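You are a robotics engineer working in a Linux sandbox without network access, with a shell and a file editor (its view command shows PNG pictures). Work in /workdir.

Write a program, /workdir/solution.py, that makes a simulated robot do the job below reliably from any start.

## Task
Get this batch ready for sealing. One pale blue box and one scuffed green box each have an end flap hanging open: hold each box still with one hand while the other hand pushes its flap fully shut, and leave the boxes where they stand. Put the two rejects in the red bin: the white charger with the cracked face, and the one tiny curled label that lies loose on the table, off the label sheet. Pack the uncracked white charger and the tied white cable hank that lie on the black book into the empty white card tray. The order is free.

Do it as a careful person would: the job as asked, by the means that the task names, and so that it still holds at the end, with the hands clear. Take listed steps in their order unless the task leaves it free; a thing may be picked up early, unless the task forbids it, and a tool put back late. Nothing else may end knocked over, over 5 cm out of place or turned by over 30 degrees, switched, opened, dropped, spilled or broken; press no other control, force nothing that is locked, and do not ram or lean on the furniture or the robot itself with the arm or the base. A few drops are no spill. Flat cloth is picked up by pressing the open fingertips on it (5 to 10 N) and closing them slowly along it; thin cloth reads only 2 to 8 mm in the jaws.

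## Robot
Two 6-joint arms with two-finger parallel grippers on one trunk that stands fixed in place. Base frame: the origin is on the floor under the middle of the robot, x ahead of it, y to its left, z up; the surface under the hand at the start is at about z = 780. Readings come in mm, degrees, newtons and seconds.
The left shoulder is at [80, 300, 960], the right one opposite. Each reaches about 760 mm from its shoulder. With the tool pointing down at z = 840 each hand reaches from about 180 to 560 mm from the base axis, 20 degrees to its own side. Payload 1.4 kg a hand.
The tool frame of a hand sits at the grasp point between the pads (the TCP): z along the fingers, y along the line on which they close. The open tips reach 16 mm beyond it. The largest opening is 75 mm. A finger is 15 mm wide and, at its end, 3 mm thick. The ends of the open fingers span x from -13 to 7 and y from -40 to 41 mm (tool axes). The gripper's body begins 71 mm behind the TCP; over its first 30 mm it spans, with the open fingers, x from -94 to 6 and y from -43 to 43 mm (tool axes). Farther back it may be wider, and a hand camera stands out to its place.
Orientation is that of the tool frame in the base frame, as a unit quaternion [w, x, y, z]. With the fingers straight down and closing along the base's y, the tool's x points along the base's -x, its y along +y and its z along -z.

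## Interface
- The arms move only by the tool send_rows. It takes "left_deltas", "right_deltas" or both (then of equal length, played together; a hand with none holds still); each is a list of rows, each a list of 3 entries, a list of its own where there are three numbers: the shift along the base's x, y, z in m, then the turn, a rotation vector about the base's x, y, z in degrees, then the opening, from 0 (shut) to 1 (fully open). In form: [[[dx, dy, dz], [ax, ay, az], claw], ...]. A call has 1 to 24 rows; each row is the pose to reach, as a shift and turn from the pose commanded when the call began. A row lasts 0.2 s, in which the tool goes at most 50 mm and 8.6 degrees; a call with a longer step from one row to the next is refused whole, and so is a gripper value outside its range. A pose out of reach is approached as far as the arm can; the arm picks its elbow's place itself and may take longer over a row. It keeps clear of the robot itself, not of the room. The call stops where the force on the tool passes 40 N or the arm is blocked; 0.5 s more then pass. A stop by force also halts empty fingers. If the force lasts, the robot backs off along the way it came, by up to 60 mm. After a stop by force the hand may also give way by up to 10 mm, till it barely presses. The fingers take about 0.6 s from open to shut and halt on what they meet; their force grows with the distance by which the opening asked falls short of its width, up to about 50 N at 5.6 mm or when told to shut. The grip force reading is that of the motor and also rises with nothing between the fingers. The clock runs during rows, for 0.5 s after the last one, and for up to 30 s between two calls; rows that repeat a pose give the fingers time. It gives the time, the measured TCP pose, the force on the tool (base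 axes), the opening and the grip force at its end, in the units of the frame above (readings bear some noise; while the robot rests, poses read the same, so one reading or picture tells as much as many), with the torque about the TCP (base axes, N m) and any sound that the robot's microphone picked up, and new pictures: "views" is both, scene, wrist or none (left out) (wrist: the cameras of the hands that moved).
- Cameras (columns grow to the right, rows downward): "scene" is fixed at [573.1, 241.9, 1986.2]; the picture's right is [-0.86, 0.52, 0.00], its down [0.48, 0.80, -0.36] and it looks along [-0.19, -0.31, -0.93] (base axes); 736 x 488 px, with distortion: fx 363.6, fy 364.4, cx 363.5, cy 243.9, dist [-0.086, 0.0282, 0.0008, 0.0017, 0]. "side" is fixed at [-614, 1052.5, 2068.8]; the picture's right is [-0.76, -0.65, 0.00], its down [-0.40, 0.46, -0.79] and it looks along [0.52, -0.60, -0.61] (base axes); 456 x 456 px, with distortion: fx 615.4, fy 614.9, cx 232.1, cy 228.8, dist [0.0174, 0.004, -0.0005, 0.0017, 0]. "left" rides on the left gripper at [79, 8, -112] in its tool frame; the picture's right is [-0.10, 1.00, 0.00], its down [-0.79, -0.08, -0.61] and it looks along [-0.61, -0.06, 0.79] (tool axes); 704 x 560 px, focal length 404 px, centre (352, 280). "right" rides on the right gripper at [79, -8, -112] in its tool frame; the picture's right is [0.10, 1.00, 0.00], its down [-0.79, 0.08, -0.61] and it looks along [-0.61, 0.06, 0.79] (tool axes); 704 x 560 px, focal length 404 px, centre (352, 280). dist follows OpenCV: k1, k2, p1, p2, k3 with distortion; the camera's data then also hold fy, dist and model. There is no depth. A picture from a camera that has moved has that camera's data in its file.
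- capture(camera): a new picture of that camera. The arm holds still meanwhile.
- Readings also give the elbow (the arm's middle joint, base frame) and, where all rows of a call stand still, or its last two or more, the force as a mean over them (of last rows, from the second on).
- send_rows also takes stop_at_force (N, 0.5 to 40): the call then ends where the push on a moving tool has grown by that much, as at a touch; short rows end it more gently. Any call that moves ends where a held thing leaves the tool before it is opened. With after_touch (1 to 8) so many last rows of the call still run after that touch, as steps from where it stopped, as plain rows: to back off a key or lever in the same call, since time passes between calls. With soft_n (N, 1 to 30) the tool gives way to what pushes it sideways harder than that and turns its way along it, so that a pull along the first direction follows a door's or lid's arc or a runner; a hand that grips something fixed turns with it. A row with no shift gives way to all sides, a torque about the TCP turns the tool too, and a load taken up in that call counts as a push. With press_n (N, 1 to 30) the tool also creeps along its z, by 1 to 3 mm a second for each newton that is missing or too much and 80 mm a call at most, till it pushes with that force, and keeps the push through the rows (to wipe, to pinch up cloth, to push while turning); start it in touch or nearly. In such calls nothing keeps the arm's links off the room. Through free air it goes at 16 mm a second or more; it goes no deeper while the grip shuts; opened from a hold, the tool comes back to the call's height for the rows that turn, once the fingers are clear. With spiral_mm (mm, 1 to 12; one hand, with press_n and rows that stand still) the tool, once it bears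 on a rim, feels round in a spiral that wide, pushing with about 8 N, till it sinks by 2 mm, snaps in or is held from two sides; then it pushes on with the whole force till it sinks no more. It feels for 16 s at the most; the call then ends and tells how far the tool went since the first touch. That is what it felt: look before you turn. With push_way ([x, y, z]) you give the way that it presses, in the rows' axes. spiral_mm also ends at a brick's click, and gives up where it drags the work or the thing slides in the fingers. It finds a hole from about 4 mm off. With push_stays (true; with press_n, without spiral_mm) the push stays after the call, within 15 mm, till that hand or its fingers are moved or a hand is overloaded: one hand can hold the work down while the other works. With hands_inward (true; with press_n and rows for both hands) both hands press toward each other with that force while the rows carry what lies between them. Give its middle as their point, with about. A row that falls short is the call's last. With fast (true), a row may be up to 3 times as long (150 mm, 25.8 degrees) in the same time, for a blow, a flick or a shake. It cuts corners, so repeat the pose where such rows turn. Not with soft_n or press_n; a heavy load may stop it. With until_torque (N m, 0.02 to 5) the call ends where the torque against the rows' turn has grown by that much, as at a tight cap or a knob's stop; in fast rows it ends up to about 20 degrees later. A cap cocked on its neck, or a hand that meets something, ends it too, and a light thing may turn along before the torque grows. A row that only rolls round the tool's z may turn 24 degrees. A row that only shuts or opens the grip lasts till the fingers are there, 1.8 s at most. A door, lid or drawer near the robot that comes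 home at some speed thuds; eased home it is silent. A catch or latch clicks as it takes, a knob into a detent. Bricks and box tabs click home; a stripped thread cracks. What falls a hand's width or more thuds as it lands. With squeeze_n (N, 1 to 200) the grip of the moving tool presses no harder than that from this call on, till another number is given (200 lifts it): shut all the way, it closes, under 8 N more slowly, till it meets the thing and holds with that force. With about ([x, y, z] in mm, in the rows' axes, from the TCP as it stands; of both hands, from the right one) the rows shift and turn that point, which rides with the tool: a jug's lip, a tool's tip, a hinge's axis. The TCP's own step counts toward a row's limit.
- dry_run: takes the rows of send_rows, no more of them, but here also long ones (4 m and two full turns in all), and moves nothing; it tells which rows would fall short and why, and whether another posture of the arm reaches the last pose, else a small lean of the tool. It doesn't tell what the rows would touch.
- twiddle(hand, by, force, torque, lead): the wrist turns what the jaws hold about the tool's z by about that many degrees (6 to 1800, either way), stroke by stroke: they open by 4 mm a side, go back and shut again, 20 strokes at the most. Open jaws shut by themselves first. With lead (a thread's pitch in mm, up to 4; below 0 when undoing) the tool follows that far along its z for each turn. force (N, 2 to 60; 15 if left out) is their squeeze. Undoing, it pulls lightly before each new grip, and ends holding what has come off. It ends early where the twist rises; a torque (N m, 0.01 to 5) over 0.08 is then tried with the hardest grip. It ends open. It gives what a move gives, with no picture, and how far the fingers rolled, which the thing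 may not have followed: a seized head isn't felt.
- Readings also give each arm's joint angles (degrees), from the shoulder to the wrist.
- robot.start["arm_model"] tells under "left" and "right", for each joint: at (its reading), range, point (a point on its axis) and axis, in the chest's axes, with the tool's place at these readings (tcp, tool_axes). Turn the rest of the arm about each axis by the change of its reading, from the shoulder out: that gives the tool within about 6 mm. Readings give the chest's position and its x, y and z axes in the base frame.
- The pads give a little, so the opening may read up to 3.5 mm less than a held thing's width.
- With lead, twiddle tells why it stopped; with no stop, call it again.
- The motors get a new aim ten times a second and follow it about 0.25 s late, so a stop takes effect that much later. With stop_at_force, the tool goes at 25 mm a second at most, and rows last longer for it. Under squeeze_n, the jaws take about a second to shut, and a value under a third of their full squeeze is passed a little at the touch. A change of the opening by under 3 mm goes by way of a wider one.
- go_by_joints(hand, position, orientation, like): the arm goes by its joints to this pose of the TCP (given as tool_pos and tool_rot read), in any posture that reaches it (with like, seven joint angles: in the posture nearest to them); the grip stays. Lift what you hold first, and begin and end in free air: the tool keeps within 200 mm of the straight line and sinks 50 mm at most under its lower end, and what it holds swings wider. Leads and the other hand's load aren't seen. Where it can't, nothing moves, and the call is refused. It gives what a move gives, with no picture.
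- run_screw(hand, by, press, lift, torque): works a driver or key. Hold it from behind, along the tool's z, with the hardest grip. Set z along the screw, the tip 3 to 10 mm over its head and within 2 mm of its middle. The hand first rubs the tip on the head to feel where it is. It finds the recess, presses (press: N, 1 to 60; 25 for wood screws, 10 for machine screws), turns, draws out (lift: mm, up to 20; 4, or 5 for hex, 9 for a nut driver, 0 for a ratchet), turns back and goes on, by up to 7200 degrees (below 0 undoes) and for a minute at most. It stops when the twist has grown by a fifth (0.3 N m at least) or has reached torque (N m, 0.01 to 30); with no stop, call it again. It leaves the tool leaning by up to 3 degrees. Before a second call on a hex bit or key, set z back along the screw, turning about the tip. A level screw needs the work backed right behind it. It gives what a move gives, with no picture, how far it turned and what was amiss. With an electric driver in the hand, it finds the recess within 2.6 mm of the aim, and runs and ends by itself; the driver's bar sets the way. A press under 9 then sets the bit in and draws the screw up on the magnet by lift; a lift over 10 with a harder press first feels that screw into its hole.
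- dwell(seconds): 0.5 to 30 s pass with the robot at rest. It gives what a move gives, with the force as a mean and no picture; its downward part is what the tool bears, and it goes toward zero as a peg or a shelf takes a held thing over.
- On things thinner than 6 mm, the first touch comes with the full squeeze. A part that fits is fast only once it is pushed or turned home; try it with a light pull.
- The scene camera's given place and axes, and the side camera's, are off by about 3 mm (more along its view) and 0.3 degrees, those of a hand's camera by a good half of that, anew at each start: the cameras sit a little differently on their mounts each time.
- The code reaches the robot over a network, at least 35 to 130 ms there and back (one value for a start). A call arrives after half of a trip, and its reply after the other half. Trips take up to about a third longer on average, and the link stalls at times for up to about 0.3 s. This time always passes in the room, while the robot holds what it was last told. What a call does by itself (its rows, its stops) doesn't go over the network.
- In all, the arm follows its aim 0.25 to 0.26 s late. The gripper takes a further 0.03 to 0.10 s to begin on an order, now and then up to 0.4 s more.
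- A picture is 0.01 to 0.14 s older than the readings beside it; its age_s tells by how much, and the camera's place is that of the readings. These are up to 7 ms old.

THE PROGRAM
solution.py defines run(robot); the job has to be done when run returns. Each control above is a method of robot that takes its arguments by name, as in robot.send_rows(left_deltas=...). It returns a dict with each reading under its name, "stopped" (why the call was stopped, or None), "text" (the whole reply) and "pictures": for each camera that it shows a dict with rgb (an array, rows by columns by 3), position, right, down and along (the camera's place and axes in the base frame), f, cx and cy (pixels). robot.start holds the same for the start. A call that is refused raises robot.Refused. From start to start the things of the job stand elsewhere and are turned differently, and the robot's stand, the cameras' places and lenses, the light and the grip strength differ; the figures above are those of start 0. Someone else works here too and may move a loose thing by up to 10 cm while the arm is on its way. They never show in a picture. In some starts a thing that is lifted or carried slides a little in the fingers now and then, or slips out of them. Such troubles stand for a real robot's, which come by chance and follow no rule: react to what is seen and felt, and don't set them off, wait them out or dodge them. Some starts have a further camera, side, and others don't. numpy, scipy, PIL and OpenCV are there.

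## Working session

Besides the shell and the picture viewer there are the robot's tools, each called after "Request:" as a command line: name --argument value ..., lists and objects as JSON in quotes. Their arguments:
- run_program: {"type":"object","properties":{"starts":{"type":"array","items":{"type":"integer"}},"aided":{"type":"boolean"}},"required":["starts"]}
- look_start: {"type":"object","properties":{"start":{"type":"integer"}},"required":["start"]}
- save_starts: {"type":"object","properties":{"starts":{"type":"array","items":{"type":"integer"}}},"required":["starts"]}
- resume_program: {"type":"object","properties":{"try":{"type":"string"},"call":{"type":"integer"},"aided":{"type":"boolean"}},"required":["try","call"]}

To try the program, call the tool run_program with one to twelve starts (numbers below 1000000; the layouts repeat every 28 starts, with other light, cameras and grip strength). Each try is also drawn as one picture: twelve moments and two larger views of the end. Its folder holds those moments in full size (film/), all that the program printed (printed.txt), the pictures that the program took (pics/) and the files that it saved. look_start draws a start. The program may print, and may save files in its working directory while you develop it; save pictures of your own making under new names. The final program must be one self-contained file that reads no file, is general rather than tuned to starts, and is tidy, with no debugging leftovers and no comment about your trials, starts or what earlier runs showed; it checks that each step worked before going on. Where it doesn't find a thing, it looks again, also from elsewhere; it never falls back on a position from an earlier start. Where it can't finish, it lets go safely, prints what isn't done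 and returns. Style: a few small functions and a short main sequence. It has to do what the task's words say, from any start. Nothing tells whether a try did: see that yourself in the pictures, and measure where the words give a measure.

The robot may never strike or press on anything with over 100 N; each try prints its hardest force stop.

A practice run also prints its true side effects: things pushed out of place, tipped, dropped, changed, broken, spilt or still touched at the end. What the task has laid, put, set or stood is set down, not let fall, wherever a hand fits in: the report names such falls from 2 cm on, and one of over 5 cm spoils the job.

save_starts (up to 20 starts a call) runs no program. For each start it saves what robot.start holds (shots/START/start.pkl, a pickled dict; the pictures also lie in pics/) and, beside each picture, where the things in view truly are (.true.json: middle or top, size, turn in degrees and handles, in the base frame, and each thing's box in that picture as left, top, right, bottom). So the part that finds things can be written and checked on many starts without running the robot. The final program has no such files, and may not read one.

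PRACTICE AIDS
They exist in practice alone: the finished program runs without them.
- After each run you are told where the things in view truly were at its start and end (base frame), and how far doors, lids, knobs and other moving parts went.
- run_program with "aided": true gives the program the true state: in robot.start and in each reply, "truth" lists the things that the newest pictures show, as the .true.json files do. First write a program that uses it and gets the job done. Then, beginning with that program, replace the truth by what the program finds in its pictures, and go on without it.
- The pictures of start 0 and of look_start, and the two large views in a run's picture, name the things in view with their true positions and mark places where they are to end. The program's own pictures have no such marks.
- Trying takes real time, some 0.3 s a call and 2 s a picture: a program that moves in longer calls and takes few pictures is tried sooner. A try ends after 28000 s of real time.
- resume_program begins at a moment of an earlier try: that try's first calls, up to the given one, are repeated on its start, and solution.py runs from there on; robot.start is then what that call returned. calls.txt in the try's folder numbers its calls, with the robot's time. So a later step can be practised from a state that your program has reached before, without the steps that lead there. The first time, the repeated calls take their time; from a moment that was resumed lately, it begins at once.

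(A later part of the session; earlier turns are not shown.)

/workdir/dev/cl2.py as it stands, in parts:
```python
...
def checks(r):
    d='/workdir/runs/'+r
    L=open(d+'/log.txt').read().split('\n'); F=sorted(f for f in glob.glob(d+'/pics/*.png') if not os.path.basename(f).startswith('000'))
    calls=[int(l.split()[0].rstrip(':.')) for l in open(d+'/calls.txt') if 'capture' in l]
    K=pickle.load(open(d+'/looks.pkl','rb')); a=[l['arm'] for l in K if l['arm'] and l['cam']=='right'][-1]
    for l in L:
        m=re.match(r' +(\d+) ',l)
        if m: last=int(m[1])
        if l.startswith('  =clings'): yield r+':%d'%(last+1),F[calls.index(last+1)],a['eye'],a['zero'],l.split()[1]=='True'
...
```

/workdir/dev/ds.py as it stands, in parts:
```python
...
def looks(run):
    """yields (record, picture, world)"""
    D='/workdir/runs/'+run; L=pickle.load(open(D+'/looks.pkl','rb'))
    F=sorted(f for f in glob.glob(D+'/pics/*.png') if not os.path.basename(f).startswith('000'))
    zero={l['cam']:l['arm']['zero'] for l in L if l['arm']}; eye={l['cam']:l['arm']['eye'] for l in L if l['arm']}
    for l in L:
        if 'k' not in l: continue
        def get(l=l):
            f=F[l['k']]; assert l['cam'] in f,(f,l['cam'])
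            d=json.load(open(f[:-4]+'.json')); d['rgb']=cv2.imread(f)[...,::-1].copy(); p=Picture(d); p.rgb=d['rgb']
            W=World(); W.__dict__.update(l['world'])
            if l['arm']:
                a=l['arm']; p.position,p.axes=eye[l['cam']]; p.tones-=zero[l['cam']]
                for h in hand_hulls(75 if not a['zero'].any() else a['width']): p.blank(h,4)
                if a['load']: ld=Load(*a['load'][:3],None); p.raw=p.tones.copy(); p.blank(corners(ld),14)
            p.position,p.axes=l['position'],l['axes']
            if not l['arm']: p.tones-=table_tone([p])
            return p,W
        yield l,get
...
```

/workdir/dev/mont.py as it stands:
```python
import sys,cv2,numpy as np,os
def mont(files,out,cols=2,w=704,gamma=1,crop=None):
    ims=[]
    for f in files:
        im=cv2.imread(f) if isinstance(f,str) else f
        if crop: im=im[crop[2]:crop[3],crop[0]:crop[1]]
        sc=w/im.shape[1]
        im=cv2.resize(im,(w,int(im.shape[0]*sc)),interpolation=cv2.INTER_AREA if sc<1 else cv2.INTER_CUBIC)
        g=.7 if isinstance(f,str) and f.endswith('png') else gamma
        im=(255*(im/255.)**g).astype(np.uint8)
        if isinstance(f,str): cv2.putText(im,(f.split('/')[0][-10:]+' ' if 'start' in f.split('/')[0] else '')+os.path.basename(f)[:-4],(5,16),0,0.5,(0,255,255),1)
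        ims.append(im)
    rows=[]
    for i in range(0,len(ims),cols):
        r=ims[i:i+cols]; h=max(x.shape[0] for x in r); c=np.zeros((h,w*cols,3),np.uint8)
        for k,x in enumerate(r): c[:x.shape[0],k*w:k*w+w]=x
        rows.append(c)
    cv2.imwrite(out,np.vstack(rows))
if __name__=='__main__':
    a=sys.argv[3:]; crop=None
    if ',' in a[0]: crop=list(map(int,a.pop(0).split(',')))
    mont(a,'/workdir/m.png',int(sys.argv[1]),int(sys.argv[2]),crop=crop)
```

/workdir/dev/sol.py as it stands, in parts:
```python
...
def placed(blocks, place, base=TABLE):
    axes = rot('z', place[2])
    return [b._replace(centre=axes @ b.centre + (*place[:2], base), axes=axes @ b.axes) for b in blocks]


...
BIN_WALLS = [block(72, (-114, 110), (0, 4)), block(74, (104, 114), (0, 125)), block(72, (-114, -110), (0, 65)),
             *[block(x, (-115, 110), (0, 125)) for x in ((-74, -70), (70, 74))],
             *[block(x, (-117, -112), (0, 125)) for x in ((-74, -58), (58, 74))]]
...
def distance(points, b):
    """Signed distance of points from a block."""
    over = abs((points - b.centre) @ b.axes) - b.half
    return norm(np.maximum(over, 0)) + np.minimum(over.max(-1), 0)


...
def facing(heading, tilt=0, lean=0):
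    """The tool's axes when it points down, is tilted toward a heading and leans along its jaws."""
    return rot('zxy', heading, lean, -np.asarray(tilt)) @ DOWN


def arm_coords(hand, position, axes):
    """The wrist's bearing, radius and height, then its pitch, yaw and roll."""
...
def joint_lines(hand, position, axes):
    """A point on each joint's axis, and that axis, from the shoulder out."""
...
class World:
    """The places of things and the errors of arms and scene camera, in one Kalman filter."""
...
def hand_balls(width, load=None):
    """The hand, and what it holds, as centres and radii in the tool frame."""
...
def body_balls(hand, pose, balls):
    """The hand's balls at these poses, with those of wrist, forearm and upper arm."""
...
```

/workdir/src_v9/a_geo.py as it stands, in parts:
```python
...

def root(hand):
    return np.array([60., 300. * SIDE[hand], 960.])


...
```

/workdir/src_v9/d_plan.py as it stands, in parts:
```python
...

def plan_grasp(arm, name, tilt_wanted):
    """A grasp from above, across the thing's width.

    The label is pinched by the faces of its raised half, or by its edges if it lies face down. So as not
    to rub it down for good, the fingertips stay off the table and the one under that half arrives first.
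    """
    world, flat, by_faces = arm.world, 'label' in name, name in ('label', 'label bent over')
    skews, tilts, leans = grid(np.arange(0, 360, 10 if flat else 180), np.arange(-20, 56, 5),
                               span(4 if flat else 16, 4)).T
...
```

View /workdir/runs/071_start178/film.png

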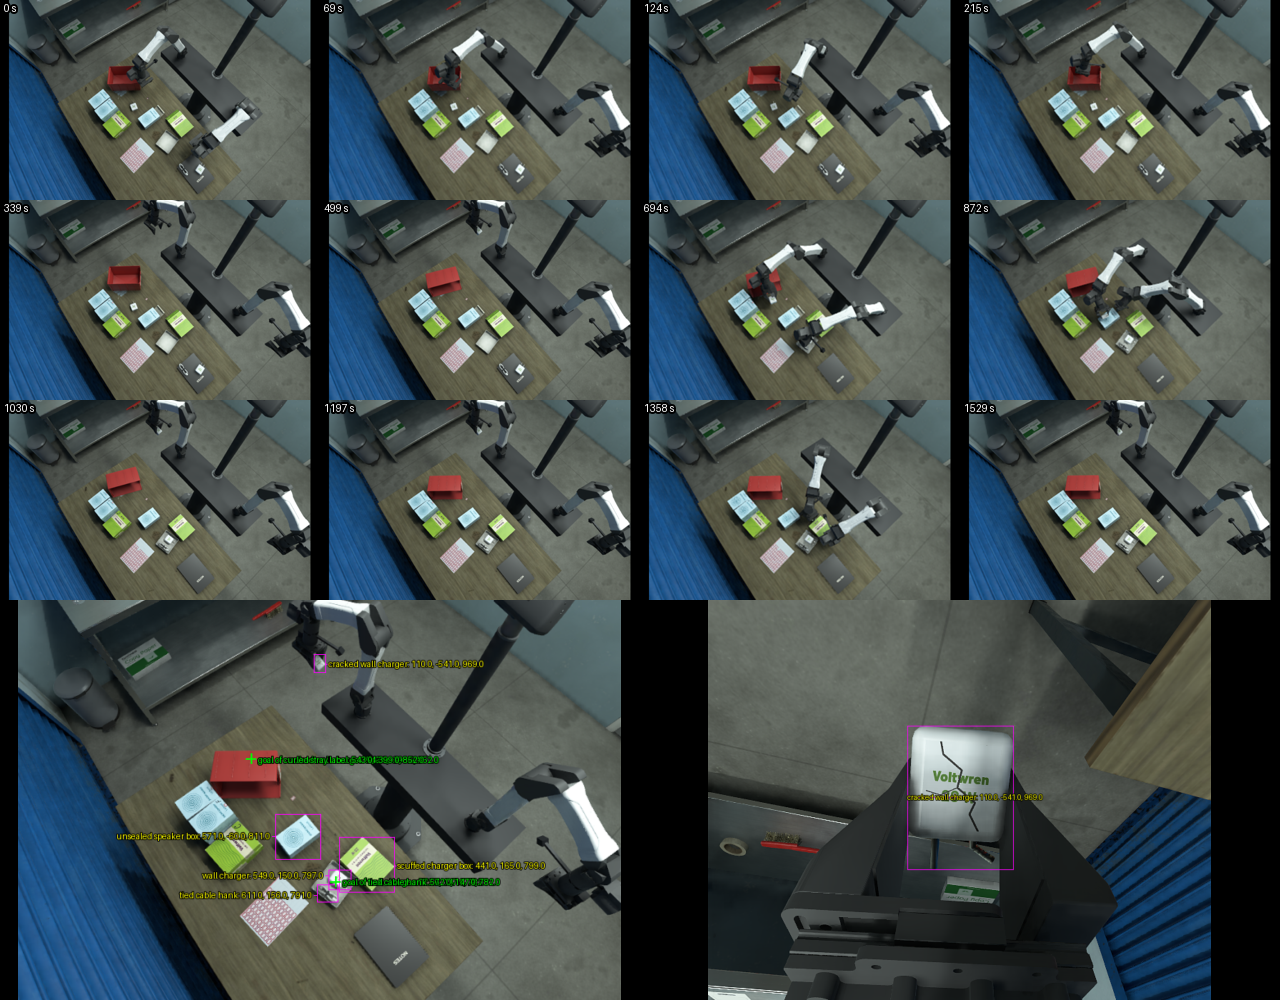

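```bash
cd /workdir/dev; awk 'NR>=145' ../runs/071_start178/log.txt | grep -v "in_place\|  look .* True\|best .* bin" | awk '/ 209 /{exit} {print}' | cut -c1-150 | awk '/^ +[0-9]+ +[0-9.]+ [lr] / {if (!keep && $0 !~ / G/) {n++; next}} {print} /> set_down/{keep=1} /> search/{keep=0}' | head -120
```

```text
    85 203.9 r 1 [ 513.2 -397.1  881.8] err [ 1.5 -0.2 -0.9] 0.3 F [3.2 0.2 1.9] w 0.0 G 
    86 205.9 r 1 [ 513.2 -397.1  849.8] err [-1.1 -0.4 -1.1] 0.5 F [-3.2  1.6  0.3] w 0.0 G 
    87 208.0 r 1 [ 513.2 -397.1  817.8] err [-0.6  0.9  0. ] 0.3 F [-2.6  0.5  0.5] w 0.0 G 
  =lower 0.024104474186742664
    88 209.0 r 1 [ 512.6 -396.3  817.8] err [-0.2 -0.2 -0.5] 0.1 F [-1.3  0.5  1.2] w 31.9 G 
  =clings False
  =lies_there False
  =lies_there False
> search right label label bent over label face down @98
  best 100 label [ 503.5 -280.7 -126.3] 0.22 d  3.7s
  best 100 label bent over [ 484.6 -291.4 -109.9] 0.43 d  3.5s
  best 100 label face down [ 494.  -529.3  -97.6] 0.41 d  3.8s
  best 106 label [ 494.6 -198.5   97.7] 0.60 d  3.4s
  best 106 label bent over [ 618.1 -175.   -92.4] 0.67 d  3.4s
  best 106 label face down [ 493.2 -197.6  -74.4] 0.70 d  3.5s
> pick_up right label bin @106
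  plan_grasp right label [ 493.2 -195.3  801. ] head 98 tilt -5 lean 0 w 32 cost 13 slack 18 0.3s
  best 108 label [ 494.8 -198.8  -75.9] 0.55 d [   0.2   -0.4 -173.6] 4.0s
  best 108 label [ 494.8 -198.5   95.3] 0.53 d [ 0.2  0.  -2.4] 0.7s
  look 110 right False 0.00/0 jump [ 0.  0. -0.] 0.0
  best 110 label [ 495.  -200.5   94.9] 0.53 d [ 0.2 -2.  -0.4] 4.5s
   111 272.3 r 1 [ 493.7 -197.2  812.1] err [0.5 0.6 0.5] 0.5 F [-3.6 -1.2  1.2] w 32.2 G 
   112 273.4 r 1 [ 493.7 -197.2  806.5] err [-0.2  0.7 -0.8] 0.2 F [-0.7 -0.4  1.1] w 32.2 G 
   113 274.4 r 1 [ 493.7 -197.2  801. ] err [ 0.  -0.8 -1.1] 0.3 F [-0.8  0.4  0.1] w 32.2 G 
  =lower -1.1199631832193973
   114 275.4 r 1 [ 493.7 -198.   799.9] err [-0.7 -0.1 -1.7] 0.2 F [-0.4  1.   1. ] w 0.0 G 
  best 118 label [ 494.3 -198.6   95.8] 0.54 d  3.5s
  best 118 label bent over [ 494.7 -200.    75. ] 0.44 d  3.4s
> set_down right bin @118
  plan_set_down right bin [ 513.3 -396.5  816. ] head -38 tilt 20 lean 0 w 32 cost 5 slack 24 1.3s
   119 294.1 r 24 [ 491.6 -379.8  981. ] err [2.3 3.2 3.9] 1.3 F [ 4.9 -0.7  1.7] w 0.0  
   121 296.1 r 2 [ 497.9 -385.1  956. ] err [-0.2 -1.5  6.4] 1.0 F [1.6 0.2 2.2] w 0.0  
   122 297.0 r 1 [ 497.9 -385.1  956. ] err [-1.1 -0.8  0.2] 0.2 F [0.2 0.2 1.1] w 0.0  
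   124 298.9 r 1 [ 500.5 -387.5  944. ] err [-0.1  0.7  4. ] 0.5 F [-1.4  1.3  0.8] w 0.0 G 
   125 299.7 r 1 [ 500.5 -387.5  944. ] err [-0.7 -1.5 -2.2] 0.2 F [-3.1  1.2 -0.5] w 0.0 G 
   126 302.0 r 1 [ 509.2 -394.2  912. ] err [1.2 1.4 2.7] 0.2 F [-0.2  1.4  2.2] w 0.0 G 
   127 302.8 r 1 [ 509.2 -394.2  912. ] err [0.9 0.4 0.1] 0.1 F [-0.2  0.9  2.8] w 0.0 G 
   128 305.1 r 1 [ 512.2 -396.5  880. ] err [ 0.8  1.  -0.5] 0.1 F [-3.3  1.4  0.7] w 0.0 G 
   129 307.3 r 1 [ 512.2 -396.5  848. ] err [ 0.6 -1.3  0.7] 0.1 F [-3.2  1.1  1.6] w 0.0 G 
   130 309.5 r 1 [ 512.2 -396.5  816. ] err [-0.4 -1.6 -0.6] 0.1 F [0.  0.5 1.5] w 0.0 G 
  =lower -0.6124911043107204
   131 310.6 r 1 [ 511.8 -398.1  815.4] err [ 0.4 -0.2 -0.7] 0.2 F [0.6 0.2 1.5] w 31.9 G 
   132 312.4 r 1 [ 512.2 -398.3  854.7] err [ -6.3   1.9 -14. ] 1.8 F [ 0.3  0.9 -2.5] w 31.9  
   133 313.3 r 1 [ 512.2 -398.3  854.7] err [1.7 0.8 0.6] 0.2 F [-3.5  1.4 -2.4] w 31.9  
  =clings False
   135 314.9 r 1 [ 512.2 -396.5  880. ] err [ 0.7 -0.3 -1.3] 0.2 F [ 1.  -0.3 -1.8] w 31.9  
   136 316.5 r 1 [ 509.2 -394.2  912. ] err [-0.  -0.6 -0.6] 0.3 F [-0.2  0.5 -1.7] w 31.9  
   137 318.2 r 1 [ 500.5 -387.5  944. ] err [ 0.1 -1.6  0.8] 0.3 F [ 0.2 -0.6 -1.7] w 31.9  
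   138 319.8 r 1 [ 490.5 -379.8  981. ] err [0.8 0.1 1.7] 0.4 F [ 4.3 -0.7  0. ] w 31.9  
  =lies_there False
   140 321.7 r 5 [ 468.  -390.7  967.5] err [0.7 1.5 3.2] 0.5 F [ 3.7 -0.1  0.9] w 75.0  
  =lies_there False
> search right label label bent over label face down @141
  best 143 label [ 485.6 -297.6   54.1] 0.20 d  4.1s
  best 143 label bent over [ 482.7 -291.8 -109.7] 0.42 d  3.6s
  best 143 label face down [ 492.4 -289.2  -44.6] 0.37 d  3.6s
  best 148 label [ 494.3 -198.3   98.6] 0.58 d  3.9s
  best 148 label bent over [ 617.8 -174.8  -92.9] 0.69 d  3.8s
  best 148 label face down [ 495.3 -197.6  -93.5] 0.70 d  3.8s
> pick_up right label bin @148
  plan_grasp right label [ 492.9 -195.1  801. ] head 99 tilt -5 lean 0 w 32 cost 13 slack 18 0.3s
  best 150 label [ 495.  -198.7  -75.8] 0.55 d [   0.7   -0.4 -174.4] 3.9s
  best 150 label [ 494.9 -198.5   94.9] 0.53 d [ 0.5 -0.2 -3.7] 0.7s
  look 152 right False 0.00/0 jump [0. 0. 0.] 0.0
  best 152 label [ 495.3 -199.4   94.5] 0.54 d [ 0.5 -0.9 -0.4] 5.2s
   153 375.7 r 1 [ 494.1 -196.1  812.1] err [ 0.4  1.1 -1.6] 0.4 F [-0.3  0.5  2.2] w 32.2 G 
   154 376.6 r 1 [ 494.1 -196.1  806.5] err [-1.5 -0.9 -1.2] 0.5 F [1.2 0.9 0.3] w 32.2 G 
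   155 377.6 r 1 [ 494.1 -196.1  801. ] err [0.7 0.1 0.8] 0.4 F [-1.1  0.   1.7] w 32.2 G 
  =lower 0.8225813691049098
   156 378.7 r 1 [ 494.8 -196.   801.8] err [-2.2 -0.7 -2.1] 0.7 F [-3.  -0.7  0.7] w 0.0 G 
  best 161 label [ 494.1 -198.8  -78.2] 0.56 d  3.5s
  best 161 label bent over [ 494.5 -200.6   64.7] 0.44 d  3.0s
> set_down right bin @161
  plan_set_down right bin [ 512.8 -396.3  817.6] head -38 tilt 20 lean 0 w 32 cost 5 slack 24 1.4s
   162 397.6 r 24 [ 491.1 -379.7  982.6] err [1.  2.3 5.5] 1.2 F [-0.1  0.1 -1.8] w 0.0  
   163 398.4 r 1 [ 491.1 -379.7  982.6] err [-0.2 -0.7  0. ] 0.5 F [ 8.5 -1.2  2.1] w 0.0  
   165 400.4 r 2 [ 497.8 -384.7  957.6] err [ 0.5  0.6 10.7] 1.5 F [0.7 1.1 2. ] w 0.0  
   166 401.2 r 1 [ 497.8 -384.7  957.6] err [ 0.1  0.8 -1.9] 0.2 F [-0.2 -0.4  1.8] w 0.0  
   168 403.0 r 1 [ 500.5 -386.8  945.6] err [-0.2 -0.3 -0.1] 0.2 F [4.  0.1 2.5] w 0.0 G 
   169 405.2 r 1 [ 509.2 -393.5  913.6] err [ 0.6 -1.   1.1] 0.1 F [-2.7  0.8  2.5] w 0.0 G 
   170 407.5 r 1 [ 512.1 -395.8  881.6] err [ 1.  -0.1  0.8] 0.1 F [-0.5  1.5  2.3] w 0.0 G 
   171 409.7 r 1 [ 512.1 -395.8  849.6] err [-0.8 -1.1 -0.7] 0.2 F [1.4 0.5 1.9] w 0.0 G 
   172 411.8 r 1 [ 512.1 -395.8  817.6] err [ 0.1 -0.8 -2. ] 0.2 F [ 2.9 -0.7  1.2] w 0.0 G 
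  =lower -1.9586062431960727
   173 412.8 r 1 [ 512.2 -396.6  815.6] err [ 0.  -0.1 -0.4] 0.0 F [-0.7 -0.2  1.4] w 31.9 G 
   174 414.6 r 1 [ 512.2 -396.6  855.2] err [ -3.8   2.2 -12.4] 1.6 F [-0.2  0.1 -2.4] w 31.9  
   175 415.5 r 1 [ 512.2 -396.6  855.2] err [1.3 0.5 1.3] 0.2 F [-0.3  1.2 -2.7] w 31.9  
  =clings False
   177 417.1 r 1 [ 512.1 -395.8  881.6] err [-0.5  0.4 -2.4] 0.2 F [ 4.1 -1.2 -2. ] w 31.9  
   178 418.8 r 1 [ 509.2 -393.5  913.6] err [ 0.8 -1.7  0.3] 0.3 F [-3.   0.6 -3. ] w 31.9  
   179 420.5 r 1 [ 500.5 -386.8  945.6] err [ 0.4 -1.1  0.1] 0.3 F [ 5.5 -1.5 -0.2] w 31.9  
   180 422.1 r 1 [ 490.5 -379.1  982.6] err [-0.2  0.7  0.7] 0.5 F [-0.8 -1.1 -2.1] w 31.9  
  =lies_there False
   182 424.2 r 6 [ 468.6 -389.5  967.5] err [3.  1.1 5.1] 0.6 F [ 5.2 -0.2  1.6] w 74.8  
   183 425.1 r 1 [ 468.6 -389.5  967.5] err [-1.4 -0.2  0.3] 0.2 F [ 5.6 -0.3  2.4] w 74.8  
  =lies_there False
> pick_up right cracked charger bin @184
  plan_grasp right cracked charger [ 614.  -202.7  799.4] head -103 tilt -20 lean 0 w 66 cost 14 slack 12 0.2s
   185 430.4 r 20 [ 593.3 -219.7  894.2] err [-0.2 -0.7  6. ] 1.6 F [ 6.5 -0.8  1.4] w 65.8  
   186 431.2 r 1 [ 593.3 -219.7  894.2] err [-2.   0.4  0.5] 0.4 F [-4.5  0.8  0.9] w 65.8  
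  look 187 right False 0.00/0 jump [0. 0. 0.] 0.0
  best 187 cracked charger [ 611.  -199.4  -14.2] 0.89 d [-3.2  2.2 -1.5] 0.5s
   188 434.2 r 2 [ 610.7 -200.5  840.2] err [ 4.4  5.8 44.2] 2.9 F [-7.   0.5 10.2] w 65.8  
   189 435.5 r 1 [ 610.7 -200.5  840.2] err [ -0.9  -0.7 -42.5] 2.4 F [ 0.9 -0.1  1.9] w 65.5  
   190 436.7 r 1 [ 610.7 -200.5  840.2] err [ -2.9  -3.7 -11.2] 1.2 F [ 9.4 -0.8 -0.8] w 65.8  
   191 437.6 r 1 [ 610.7 -200.5  840.2] err [-2.6 -1.7 -3.5] 0.9 F [-9.   0.5 -0.9] w 65.8  
   192 438.4 r 1 [ 610.7 -200.5  840.2] err [ 0.8 -0.9  2.7] 0.3 F [-4.  -0.4 -1.1] w 65.8  
  look 193 right False 0.00/0 jump [ 0. -0. -0.] 0.0
  best 193 cracked charger [ 611.9 -199.2  -14.7] 0.78 d [ 1.   0.2 -0.5] 0.4s
   194 440.6 r 1 [ 611.7 -200.3  828.2] err [1.3 0.  1.5] 0.4 F [6.6 0.2 0.3] w 65.8 G 
   195 442.1 r 1 [ 611.7 -200.3  813.8] err [0.6 0.1 5.4] 0.5 F [ 4.3  0.  -0.2] w 65.8 G 
   196 443.2 r 1 [ 611.7 -200.3  813.8] err [1.1 0.1 2.4] 0.1 F [-12.8   0.5   0.7] w 65.8 G 
   197 444.0 r 1 [ 612.8 -200.2  813.8] err [0.4 0.3 2. ] 0.2 F [-1.6  0.8  1.1] w 65.8 G 
   198 444.9 r 1 [ 613.2 -199.9  813.8] err [ 1.  -0.   1.5] 0.1 F [-0.6 -0.1  1.6] w 65.8 G 
   199 446.4 r 1 [ 611.7 -200.3  799.4] err [-0.7 -0.7 -0.3] 0.2 F [0.8 0.2 0.5] w 65.8 G 
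  =lower -0.272704671032443
   200 448.0 r 1 [ 610.9 -201.   799.1] err [ 0.3  1.4 -0.4] 0.1 F [-2.8  0.4  1.1] w 45.1 G 
   201 449.0 r 1 [ 611.7 -200.3  813.8] err [-4.  -0.1 -9.4] 1.2 F [ 3.1 -1.3 -1.2] w 45.1  
   202 449.9 r 1 [ 611.7 -200.3  813.8] err [-1.4  0.2 -3.4] 0.5 F [-5.   0.4 -2.5] w 45.1  
   203 451.1 r 1 [ 611.7 -200.3  828.2] err [-0.4 -0.1 -4.7] 0.5 F [13.6 -0.6 -2.5] w 45.1  
```

```bash
cd /workdir/dev; python3 - <<'E'
s=open('/workdir/src/a_geo.py').read()
print(s[s.index('def root(hand)'):])
s=open('/workdir/src/d_plan.py').read()
print(s[:s.index('def plan_grasp')])
E
python3 crop.py 488 -198 071_start178:39,43,45,48,62,65,67,75,106,108,110,118,148,150,152,161
```

```text
def root(hand):
    return np.array([60., 300. * SIDE[hand], 960.])


def facing(heading, tilt=0, lean=0):
    """The tool's axes when it points down, is tilted toward a heading and leans along its jaws."""
    return rot('zxy', heading, lean, -np.asarray(tilt)) @ DOWN


def arm_coords(hand, position, axes):
    """The wrist's bearing, radius and height, then its pitch, yaw and roll."""
    wrist = position + axes @ WRIST - root(hand)
    bearing = azimuth(wrist)
    angles = Rotation.from_matrix(rot('z', -bearing) @ axes @ DOWN).as_euler('YXZ', degrees=True)
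    return np.concatenate([np.stack([bearing, norm(wrist[..., :2]), wrist[..., 2]], -1),
                           angles * (-1, 1, 1)], -1)


def arm_pose(hand, coords):
    bearing, radius, height, pitch, yaw, roll = np.asarray(coords, float).T
    axes = rot('z', bearing) @ rot('yxz', -pitch, yaw, roll) @ DOWN
    wrist = apply(rot('z', bearing), np.stack([radius, 0 * radius, height], -1))
    return root(hand) + wrist - axes @ WRIST, axes


def arm_plane(coords):
    """Distance from shoulder to neck, and the slopes of upper arm and forearm from upright."""
    pitch = np.radians(coords[..., 3])
    out, up = coords[..., 1] - 20 - NECK * np.sin(pitch), coords[..., 2] + NECK * np.cos(pitch)
    reach = np.hypot(out, up)
    bend = np.arccos(np.clip((reach ** 2 - UPPER_ARM ** 2 - FOREARM ** 2) / (2 * UPPER_ARM * FOREARM), -1, 1))
    upper = np.arctan2(out, up) - np.arctan2(FOREARM * np.sin(bend), UPPER_ARM + FOREARM * np.cos(bend))
    return reach, np.degrees(upper), np.degrees(upper + bend)


def slack(coords):
    """How far, in degrees or mm, the arm stays from its nearest limit."""
    reach, upper, fore = arm_plane(coords)
    return np.min([512 - reach, 150 - (fore - upper), 87 - abs(166.2 - coords[..., 3] - fore),
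                   85 - abs(coords[..., 4]), 116 - abs(coords[..., 5]), 110 - abs(coords[..., 0])], 0)


def joint_lines(hand, position, axes):
    """A point on each joint's axis, and that axis, from the shoulder out."""
    coords = arm_coords(hand, position, axes)
    plane = rot('z', coords[..., 0])
    neck = plane @ rot('y', -coords[..., 3])
    shoulder, wrist = root(hand) + 20 * plane[..., 0], position + axes @ WRIST
    elbow = shoulder + UPPER_ARM * (plane @ rot('y', arm_plane(coords)[1]))[..., 2]
    return [(root(hand), UP), (shoulder, plane[..., 1]), (elbow, plane[..., 1]),
            (wrist + NECK * neck[..., 2], plane[..., 1]), (wrist, neck[..., 0]), (wrist, axes[..., 2])]


def swung(pose, lines):
    """A pose after turns about lines, each a point and a rotation vector, from the shoulder out."""
    position, axes = pose
    for point, vector in reversed(lines):
        spin = turn(vector)
        position, axes = point + apply(spin, position - point), spin @ axes
    return position, axes


def pressing(hand, pose, force):
    """The pose to ask for so that the soft joints press the fingertips straight down in this one."""
    tip = pose[0] + pose[1] @ TIP
    return swung(pose, [(point, axis * (np.cross(tip - point, -force * UP) * axis).sum(-1, keepdims=True) / stiffness)
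                        for (point, axis), stiffness in zip(joint_lines(hand, *pose), STIFFNESS)])


def finger_sections(depths):
    """Rear edge, front edge and thickness of a finger at these depths along the tool's z."""
    return zip(depths, np.interp(depths, (-55, -25, 0, 16), (-95, -44, -18, -4)),
               np.full(len(depths), 6.), np.interp(depths, (-55, -25, -3, 16), (26, 15.5, 6.5, 3.3)))


def hand_hulls(width):
    """Corners of the convex parts of the hand that its own camera sees."""
    fingers = [np.array([(x, side * (width / 2 + y), z) for z, *xs, thick in finger_sections(depths)
                         for x in xs for y in (0, thick)])
               for depths in ((17, -10), (-10, -55)) for side in (-1, 1)]
    return fingers + [grid((-95, 6), (-width / 2 - 26, width / 2 + 26), (-55, -70)),
                      grid((-95, 7), (-46, 46), (-62, -100))]



# ---------------------------------------------------------------- planning

# A plan holds poses from high above down to the goal, their cost, and the opening to come down with.
Plan = namedtuple('Plan', 'poses cost width')
# A held thing: its name, its origin and axes in the tool frame, and the plan that took it.
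Load = namedtuple('Load', 'name origin axes plan')
PAD = np.array([-1., 0., 6.])
HOVER, DROP, HOLDING_FORCE = 8, 12, 11


def corners(load):
    """Points all over a held thing, in the tool frame."""
    points = [grid(*[np.linspace(-h, h, 2 + int(h / 12)) for h in b.half]) @ b.axes.T + b.centre
              for b in SOLIDS.get(load.name, SHAPES[load.name])]
    return np.concatenate(points) @ load.axes.T + load.origin


def hand_balls(width, load=None):
    """The hand, and what it holds, as centres and radii in the tool frame."""
    fingers = [(x, side * (width / 2 + y), z, 0)
               for z, rear, front, thick in finger_sections((16, 9, 1, -8, -17, -26, -36, -46, -55))
               for x in np.linspace(rear, front, 2 + int((front - rear) / 24))
               for side in (-1, 1) for y in (0, thick)]
    balls = np.concatenate([
        fingers, grid(np.linspace(-91, 2, 7), np.linspace(-1, 1, 7) * (width / 2 + 22), [-62], [6]),
        grid(np.linspace(-87, -2, 6), span(38, 19), (-76, -94), [9]),
        grid([-44], [0], (-115, -145, -175), [34]), grid((5, 25, 45, 65), [0], [-117], [11]),
        [(84, 0, -119, 19)]])
    balls[:, 3] += .03 * (16 - balls[:, 2])
    if load:
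        balls = np.r_[balls, np.pad(corners(load), ((0, 0), (0, 1)))]
    return balls[:, :3], balls[:, 3]


def body_balls(hand, pose, balls):
    """The hand's balls at these poses, with those of wrist, forearm and upper arm."""
    _, (shoulder, _), (elbow, _), (neck, _), (wrist, ahead), _ = joint_lines(hand, *pose)
    arm = np.stack([wrist + 75 * ahead, wrist + 35 * ahead, *np.linspace(neck, elbow, 6),
                    *np.linspace(elbow, shoulder, 6)[1:-1]], 1)
    return (np.concatenate([balls[0] @ inverse(pose[1]) + pose[0][:, None], arm], 1),
            np.r_[balls[1], 42, 42, np.full(6, 51), np.full(4, 35)])


def bulk(arm, pose, balls):
    """An arm's balls as they truly lie, and as the robot's own guard reckons them from the readings."""
    guarded = np.r_[balls[0], [WRIST + (0, 0, 75)]], np.r_[balls[1], 55]
    return body_balls(arm.hand, pose, balls), body_balls(arm.hand, arm.world.reading(arm.hand, pose), guarded)


def swept(arm, poses, width):
    """The bulk of an arm in all these poses, with its berth."""
    both = bulk(arm, tuple(map(np.array, zip(*poses))), hand_balls(width, arm.load))
    return [(centres.reshape(-1, 3), np.tile(radii, len(poses)) + berth)
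            for (centres, radii), berth in zip(both, (6, arm.berth))]


def clearance(arm, pose, balls, obstacles, other=None):
    """The room, up to 30 mm, that the arm has at each pose, also from the other arm's bulk."""
    centres, radii = body_balls(arm.hand, pose, balls)
    gaps = np.full(centres.shape[:2], 30.) + radii
    for b in obstacles:
        near = centres[..., 2] < b.centre[2] + abs(b.axes[2]) @ b.half + gaps
        gaps[near] = np.minimum(gaps[near], distance(centres[near], b))
    room = (gaps - radii).min(1)
    for (centres, radii), (points, sizes) in zip(bulk(arm, pose, balls), other) if other else ():
        for group in (sizes < 36, sizes >= 36):
            gaps, index = cKDTree(points[group]).query(centres, distance_upper_bound=85 + sizes[group].max())
            room = np.minimum(room, (gaps - np.r_[sizes[group], 0][index] - radii).min(1))
    return room


def within_reach(coords):
    """The same arm coordinates, drawn in and pitched up as far as the arm's limits ask."""
    coords = np.array(coords)
    for _ in range(3):
        pitch = np.radians(coords[..., 3])
        level = np.sqrt(np.maximum(496 ** 2 - (coords[..., 2] + NECK * np.cos(pitch)) ** 2, 0))
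        coords[..., 1] = np.minimum(coords[..., 1], level + 20 + NECK * np.sin(pitch))
        coords[..., 3] = np.maximum(coords[..., 3], 87 - arm_plane(coords)[2])
    return coords


def stops(top, rim=0):
    """The stops on the way down past a top or a rim: each one's height over the goal, and how far
    it is drawn back toward the wrist. Drawn back, the camera sees the near side of a wide rim."""
    heights = np.r_[max(95, top + 40), top + 15, np.linspace(top + 3, 0, 3 + int(top / 50))]
    backs = np.maximum(heights - max(42, top - 40), 0)
    backs[:2] += rim
    heights[1:3] += rim / 3
    return list(zip(heights, backs))


def way_in(arm, positions, axes, halts):
    """Poses at these stops over goals. Those that are drawn back keep within the arm's reach."""
    poses = []
    for height, back in halts:
        pose = positions + height * UP - back * axes[..., 2] * (1, 1, 0), axes
        poses.append(arm.posed(within_reach(arm.coords(pose))) if back else pose)
    return poses


def choose(arm, stages, cost, room):
    """The cheapest way through the stages, counting the wrist's turn, limits and tight room.

    stages(index) gives poses, the goal last, and room(index) the clearance, for some candidates.
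    """
    def cramped(spare):
        return np.where(spare > 0, 16 * np.exp(-abs(spare) / 6), np.inf)

    index = np.flatnonzero(np.isfinite(cost))
    goals = stages(index)[-1]
    cost[index] += .03 * norm(turn_between(arm.pose[1], goals[1]))
    least = cost[index] + cramped(slack(arm.coords(goals)))
    index, least = index[np.argsort(least)], np.sort(least)
    best, lowest = None, np.inf
    for first in range(0, min(len(index), 6000), 100):
        if least[first] >= lowest:
            break
        batch = index[first:first + 100]
        free, spare = room(batch), np.min([slack(arm.coords(pose)) for pose in stages(batch)], 0)
        total = np.where(free > 0, cost[batch] + cramped(spare) + 30 * np.exp(-abs(free) / 3), np.inf)
        if total.min() < lowest:
            best, lowest = batch[total.argmin()], total.min()
    if best is None:
        raise Trouble('the %s hand has no way there' % arm.hand)
    return [(positions[0], axes[0]) for positions, axes in stages([best])], lowest


def plan_descent(arm, positions, axes, cost, width, halts, obstacles):
    """The best of these goals to come down to from above."""
    balls = hand_balls(width, arm.load)

    def stages(index):
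        return way_in(arm, positions[index], axes[index], halts)

    def room(index):
        return np.min([clearance(arm, pose, balls, obstacles) for pose in stages(index)], 0)

    return Plan(*choose(arm, stages, cost, room), width)


def plan_view(arm, target, twist=0):
    """A pose from which the hand's camera looks down on a point."""
    bearing = azimuth(target - root(arm.hand))
    twists, tilts, aways = grid(span(80, 10), np.arange(0, 51, 5), np.arange(70, 260, 15)).T
    axes = facing(bearing + twists, tilts)
    positions = target - axes[..., 2] * aways[:, None]
    obstacles, eyes = arm.world.obstacles(), positions + axes @ arm.eye[0]
    cost = .1 * abs(twists - twist) + .15 * abs(tilts - 10) + .05 * abs(aways - 145)
    for margin, price in ((0, 10), (12, 5)):
        cost += price * np.any([hidden(eyes, target + 8 * UP, b._replace(half=b.half + margin)) for b in obstacles], 0)
    tall = [b._replace(half=b.half + 25) for b in obstacles]
    return plan_descent(arm, positions, axes, cost, 75, [(0, 0)], tall).poses[0]
```

View /workdir/m.png

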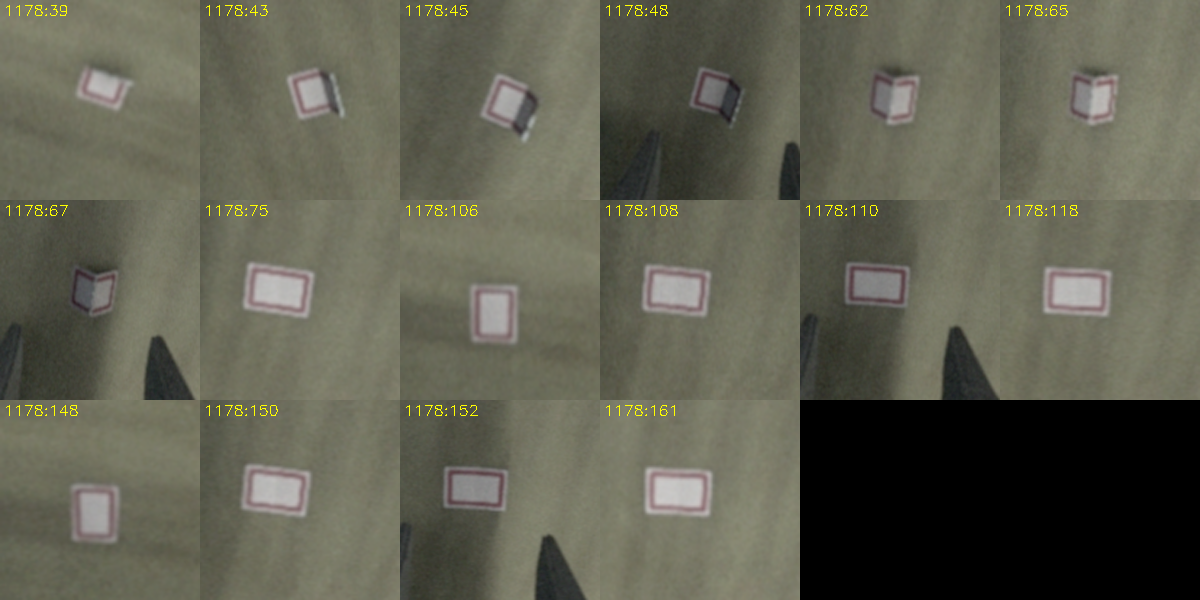

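```bash
cd /workdir/dev; grep -n -m1 -A400 "^> search right" ../runs/071_start168/log.txt | cut -d- -f2- | grep -v "in_place\|  look .* True\|best .* bin" | awk '/> pick_up right cracked/{exit} {print}' | cut -c1-140 | awk '/^ +[0-9]+ +[0-9.]+ [lr] / {if ($0 !~ /w (0|1)\.[0-9] G/ ) {next}} {print}' | head -50; echo ...; grep "^>\|^!!\|=clings\|=lies\|best .* label" ../runs/071_start168/log.txt | awk '/> pick_up right label/{n++} n>=2' | cut -c1-100 | uniq -c | head -40
```

```text
66:> search right label label bent over label face down @31
  best 35 label [ 375.8 -253.7  -92. ] 0.89 d  3.9s
  best 35 label bent over [ 399.5 -353.7 -107.5] 0.55 d  3.5s
  best 35 label face down [ 393.4 -136.1  -39. ] 0.58 d  3.8s
> pick_up right label bin @35
  plan_grasp right label [ 376.8 -251.7  800.7] head 88 tilt -0 lean 0 w 32 cost 4 slack 32 0.4s
  best 37 label [ 376.5 -254.1  -89.2] 0.81 d [ 0.8 -0.4  2.8] 3.5s
  best 39 label [ 376.  -253.9  -90.8] 0.75 d [-0.5  0.2 -1.6] 5.2s
  =lower -0.3687749456472602
    43 123.9 r 1 [ 377.1 -251.8  800.3] err [-1.7 -0.8 -1.7] 0.6 F [-1.9 -0.8  1.6] w 0.2 G 
  best 47 label [ 401.9 -267.9  -84.8] 0.27 d  4.3s
  best 47 label bent over [ 368.1 -251.7  -61. ] 0.23 d  3.4s
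> set_down right bin @47
  plan_set_down right bin [ 326.9 -517.   814.6] head 38 tilt -0 lean 0 w 32 cost 5 slack 11 1.5s
    53 145.1 r 1 [ 326.1 -516.3  942.6] err [-0.4 -0.7 -1.9] 0.3 F [ 5.7 -2.2  1.2] w 0.2 G 
    54 147.1 r 1 [ 326.1 -516.3  910.6] err [-0.4 -0.3  3.8] 0.5 F [ 0.5 -1.   1.5] w 0.2 G 
    55 147.8 r 1 [ 326.1 -516.3  910.6] err [-2.   0.7 -2. ] 0.2 F [-3.2  2.3 -0.8] w 0.2 G 
    56 148.6 r 1 [ 326.1 -516.3  908.6] err [-1.2  0.5 -1.1] 0.3 F [-3.5  2.7 -1.1] w 0.2 G 
    57 150.6 r 1 [ 326.1 -516.3  878.6] err [ 5.1 -2.   2.3] 0.6 F [ 1.7 -2.1  1.8] w 0.2 G 
    58 151.6 r 1 [ 326.1 -516.3  878.6] err [-1.7  1.3 -4.5] 0.5 F [ 0.5 -0.5 -0.3] w 0.2 G 
    59 152.4 r 1 [ 326.1 -516.3  874.1] err [-1.8  0.9 -0. ] 0.4 F [0.1 0.2 0.2] w 0.2 G 
    60 153.2 r 1 [ 326.1 -516.3  874.1] err [-1.6  0.5  0.2] 0.4 F [-2.8  2.3 -0.4] w 0.2 G 
    61 155.2 r 1 [ 326.1 -516.3  846.6] err [ 4.  -2.3  5.3] 1.2 F [0.  0.7 2. ] w 0.2 G 
    62 156.1 r 1 [ 326.1 -516.3  846.6] err [ 1.6 -0.9  0.7] 0.4 F [-0.2  0.4  2. ] w 0.2 G 
    63 156.9 r 1 [ 326.1 -516.3  846.6] err [-1.1 -0.2 -0.9] 0.2 F [0.2 0.5 2.7] w 0.2 G 
    64 158.9 r 1 [ 326.1 -516.3  814.6] err [-0.2  0.5  0.1] 0.2 F [1.1 0.  0.9] w 0.2 G 
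  =lower 0.08312312370583186
  =clings False
  =lies_there False
  =lies_there False
> search right label label bent over label face down @75
  best 77 label [ 366.7 -622.    40.8] 0.22 d  3.7s
  best 77 label bent over [ 230.7 -640.5 -122.6] 0.38 d  3.4s
  best 77 label face down [ 306.5 -599.2  -94.8] 0.48 d  3.1s
  look 82 right False 0.00/0 jump [-0. -0.  0.] 0.0
  best 82 label [ 554.1 -392.6 -134.3] 0.43 d  4.0s
  best 82 label bent over [ 543.3 -520.6 -123.8] 0.71 d  3.8s
  best 82 label face down [ 526.5 -401.5 -142.1] 0.73 d  3.5s
  best 84 label [ 555.3 -395.1 -127.9] 0.44 d  4.4s
  best 84 label bent over [ 545.4 -524.  -121.9] 0.71 d  3.4s
  best 84 label face down [ 547.  -526.2  -35.8] 0.73 d  3.5s
  best 87 label [ 521.4 -689.6  -12.6] 0.23 d  3.9s
  best 87 label bent over [ 500.6 -663.  -155.6] 0.46 d  3.7s
  best 87 label face down [ 503.1 -669.7   10.5] 0.55 d  3.9s
  best 89 label [ 348.2 -335.7  -92.5] 0.23 d  3.9s
  best 89 label bent over [ 342.2 -372.1  -71.6] 0.44 d  3.6s
  best 89 label face down [ 344.6 -369.5   -6.8] 0.52 d  3.3s
  best 92 label [ 499.  -679.9  -18.4] 0.22 d  3.4s
  best 92 label bent over [ 355.9 -659.5 -172.3] 0.42 d  3.7s
  best 92 label face down [ 253.8 -665.2   -3.1] 0.49 d  3.1s
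...
      1 > pick_up right label bin @305
      1   best 308 label [ 538.4 -296.3  156.1] 0.69 d [-0.9  0.2 -0.8] 4.7s
      1   best 310 label [ 538.4 -297.5  158.5] 0.61 d [-0.  -1.2  2.4] 5.0s
      1   best 323 label [ 519.6 -327.4  177.6] 0.19 d  4.2s
      1   best 323 label bent over [ 532.2 -300.8  188.2] 0.19 d  3.4s
      1 > set_down right bin @323
      6   =clings True
      1 !! set_down right bin the label clings to a finger
      1 > set_down right bin @386
      6   =clings True
      1 !! set_down right bin the label clings to a finger
      1 > set_down right bin @448
      6   =clings True
      1 !! set_down right bin the label clings to a finger
      1 > set_down right bin @512
      6   =clings True
      1 !! set_down right bin the label clings to a finger
      1 > put_back right @573
```

```bash
cd /workdir/dev; grep "^>\|^!!\|best .* label .* 0.[789]" ../runs/071_start168/log.txt | cut -c1-100 | sed -n 8,45p | tr '\n' ';' | cut -c1-2500; python3 - <<'E'
from ds import *
d='/workdir/runs/071_start168'
F=sorted(f for f in glob.glob(d+'/pics/*.png') if not os.path.basename(f).startswith('000'))
calls=[int(l.split()[0]) for l in open(d+'/calls.txt') if 'capture' in l]
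ns=[n for n in calls if 37<=n<=76 or 305<=n<=352 or 570<=n<=590][:24]; ims=[]
for n in ns:
    f=F[calls.index(n)]
    if 'right' not in f: continue
    im=cv2.imread(f)[232-110:232+60,352-100:352+100]; im=(255*(im/255)**.6).astype(np.uint8).copy(); cv2.putText(im,str(n),(3,15),0,.5,(0,255,255),1); ims.append(im)
ims+=[0*ims[0]]*(-len(ims)%7); cv2.imwrite('/workdir/m.png',np.vstack([np.hstack(ims[i:i+7]) for i in range(0,len(ims),7)]))
E
```

```text
> set_down right bin @47;> search right label label bent over label face down @75;  best 82 label bent over [ 543.3 -520.6 -123.8] 0.71 d  3.8s;  best 82 label face down [ 526.5 -401.5 -142.1] 0.73 d  3.5s;  best 84 label bent over [ 545.4 -524.  -121.9] 0.71 d  3.4s;  best 84 label face down [ 547.  -526.2  -35.8] 0.73 d  3.5s;  best 96 label bent over [ 538.3 -522.1 -121.4] 0.71 d  3.0s;  best 96 label face down [ 523.1 -402.6 -140.3] 0.73 d  3.1s;  best 100 label face down [ 378.9  -75.8 -105.7] 0.71 d  3.7s;  best 102 label face down [391.9 -58.5 -89.8] 0.75 d  3.2s;  best 110 label bent over [ 544.6 -524.3 -121. ] 0.72 d  3.6s;  best 110 label face down [ 546.2 -525.5  -35.5] 0.71 d  3.4s;  best 112 label bent over [ 544.2 -522.4 -121.8] 0.73 d  3.2s;  best 112 label face down [ 546.2 -523.7  -31.3] 0.72 d  3.2s;  best 115 label face down [ 526.7 -400.1 -142.1] 0.74 d  3.5s;  best 117 label bent over [ 544.2 -522.6 -121.9] 0.72 d  3.6s;  best 117 label face down [ 545.8 -524.8  -35.9] 0.73 d  3.8s;  best 119 label face down [ 573.2 -126.1  -96.3] 0.70 d  4.0s;!! search right label label bent over label face down the label was not found;> pick_up right cracked charger bin @131;> set_down right bin @148;> pick_up left charger tray @166;> set_down left tray @181;> pick_up left hank tray @197;> set_down left tray @211;> shut_flap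 blue box @227;> hold_down right blue box @234;> push_home left blue box @243;> shut_flap green box @260;!! plan_hold right green box the right hand has no way there;!! plan_push left green box the left hand has no way there;> hold_down left green box @268;> push_home right green box @277;> search right label label bent over label face down @296;  best 305 label [ 539.3 -296.5  156.8] 0.70 d  4.0s;  best 305 label face down [ 527.1 -400.3 -140.3] 0.74 d  3.3s;> pick_up right label bin @305;> set_down right bin @323;
```

View /workdir/m.png

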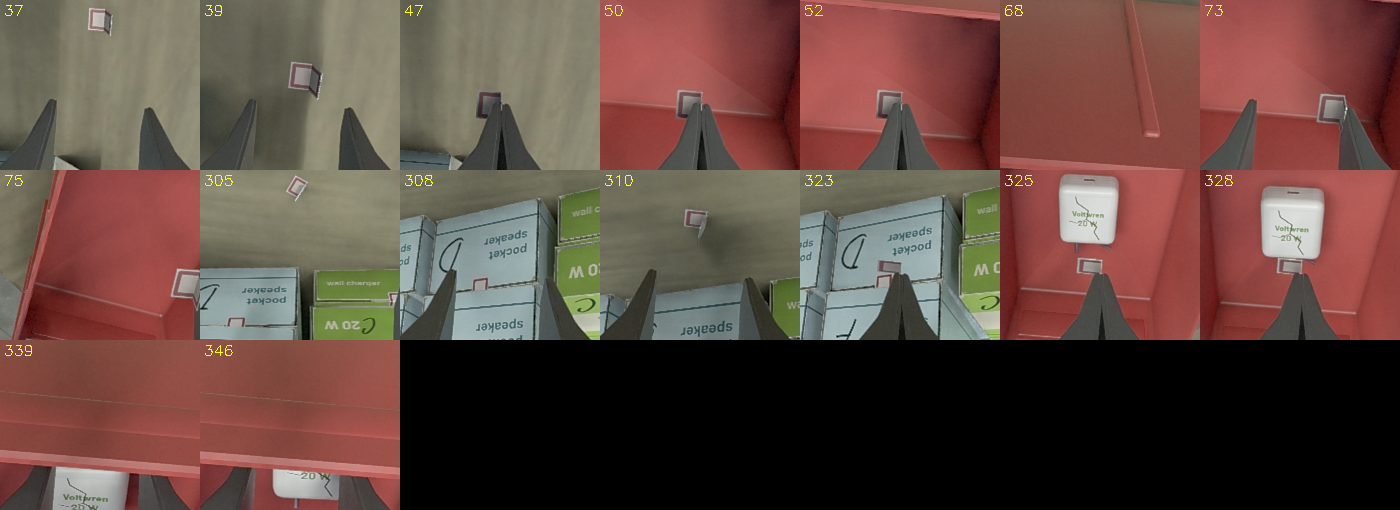

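```bash
cd /workdir/dev; cat > t1.py <<'E'
from ds import *
L=pickle.load(open('/workdir/runs/071_start178/looks.pkl','rb'))
l=[x for x in L if x['n']==187][0]; W=World(); W.__dict__.update(l['world'])
print({k:np.round(v) for k,v in W.places.items()}, W.state[W.slot['right']].round(1))
axes=facing(-103,-20,0)
for z in (894,884,860,840,800):
    pose=(np.array([[610.7,-200.5,z]]),axes[None])
    c,r=body_balls('right',pose,hand_balls(66))
    for nm,pl in (('est',W.places['bin']),('true',np.array([528,-414,-127.]))):
        g=np.min([distance(c[0],b) for b in placed(BIN_WALLS,pl)],0)-r; i=g.argmin()
        print(z,nm,round(g.min(),1),i,len(r),c[0,i].round(),r[i].round(),end=' | ')
    print(arm_coords('right',pose[0][0],axes).round())
print([ (p.round()) for p,a in joint_lines('right',pose[0][0]+(0,0,84),axes)])
E
python3 t1.py; grep -n "^ *18[4-9] " ../runs/071_start178/calls.txt; ls ../runs/071_start178/film; grep "best .* bin" ../runs/071_start178/log.txt | awk '$2<=210' | tail -12 | cut -c1-80
```

```text
{'blue box': array([575., -58., -90.]), 'green box': array([426., 112.,   0.]), 'blue stack': array([ 780., -315.,  -84.]), 'green stack': array([ 787., -157.,  -84.]), 'book': array([ 555.,  420., -180.]), 'sheet': array([795.,  92., -83.]), 'tray': array([578., 149., -77.]), 'bin': array([ 533., -412., -128.]), 'charger': array([ 529.,  422., -258.]), 'hank': array([ 611.,  357., -182.]), 'cracked charger': array([ 614., -202.,  -13.])} [ 0.3  0.6 -0.1  3.2 -1.1 -0.8 17.4  5.2 -9.6  0.2 -1.3  0.  -0.   0.   0.   0.  -0. ]
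894 est 18.1 101 253 [ 529. -293.  913.] 2.0 | 894 true 22.6 124 253 [ 533. -292.  921.] 8.0 | [   0.  529.   75.    5.   19. -104.]
884 est 13.9 124 253 [ 533. -292.  911.] 8.0 | 884 true 18.8 124 253 [ 533. -292.  911.] 8.0 | [   0.  529.   65.    5.   19. -104.]
860 est 13.1 124 253 [ 533. -292.  887.] 8.0 | 860 true 17.7 174 253 [ 548. -303.  919.] 12.0 | [   0.  529.   41.    5.   19. -104.]
840 est 9.7 174 253 [ 548. -303.  899.] 12.0 | 840 true 14.5 174 253 [ 548. -303.  899.] 12.0 | [   0.  529.   21.    5.   19. -104.]
800 est 9.7 174 253 [ 548. -303.  859.] 12.0 | 800 true 14.5 174 253 [ 548. -303.  859.] 12.0 | [   0.  529.  -19.    5.   19. -104.]
[array([  60., -300.,  960.]), array([  80., -300.,  960.]), array([ 334., -298., 1030.]), array([ 582., -296., 1099.]), array([ 589., -296., 1025.]), array([ 589., -296., 1025.])]
184:184 425.2 s capture
185:185 430.4 s send_rows
186:186 431.2 s send_rows
187:187 431.4 s capture
188:188 434.2 s send_rows
189:189 435.5 s send_rows
00_0s.png
01_69s.png
02_124s.png
03_215s.png
04_339s.png
05_499s.png
06_694s.png
07_872s.png
08_1030s.png
09_1197s.png
10_1358s.png
11_1529s.png
  best 82 bin [ 529.6 -410.2 -126.6] 0.96 d [-5.  3.  1.] 0.0s
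  best 82 bin [ 528.6 -409.2 -125.6] 0.96 d [-6.  4.  2.] 0.2s
  best 120 bin [ 536.9 -415.3 -127.5] 0.99 d [ 3. -3.  0.] 0.0s
  best 120 bin [ 533.9 -412.3 -127.5] 0.99 d [ 0. -0.  0.] 0.2s
  best 123 bin [ 530.4 -409.5 -126.7] 0.97 d [-3.  3.  1.] 0.0s
  best 123 bin [ 527.4 -408.5 -126.7] 0.97 d [-6.  4.  1.] 0.2s
  best 164 bin [ 532.4 -411.2 -126.5] 0.98 d [-1.  1.  1.] 0.0s
  best 164 bin [ 533.4 -410.2 -127.5] 0.98 d [0. 2. 0.] 0.2s
  best 167 bin [ 528.3 -407.  -125.5] 0.96 d [-5.  5.  2.] 0.0s
  best 167 bin [ 527.3 -408.  -125.5] 0.96 d [-6.  4.  2.] 0.2s
  best 209 bin [ 539.9 -405.4 -131.6] 0.63 d [ 7.  7. -4.] 0.0s
  best 209 bin [ 574.9 -398.4 -112.6] 0.93 d [42. 14. 15.] 0.2s
```

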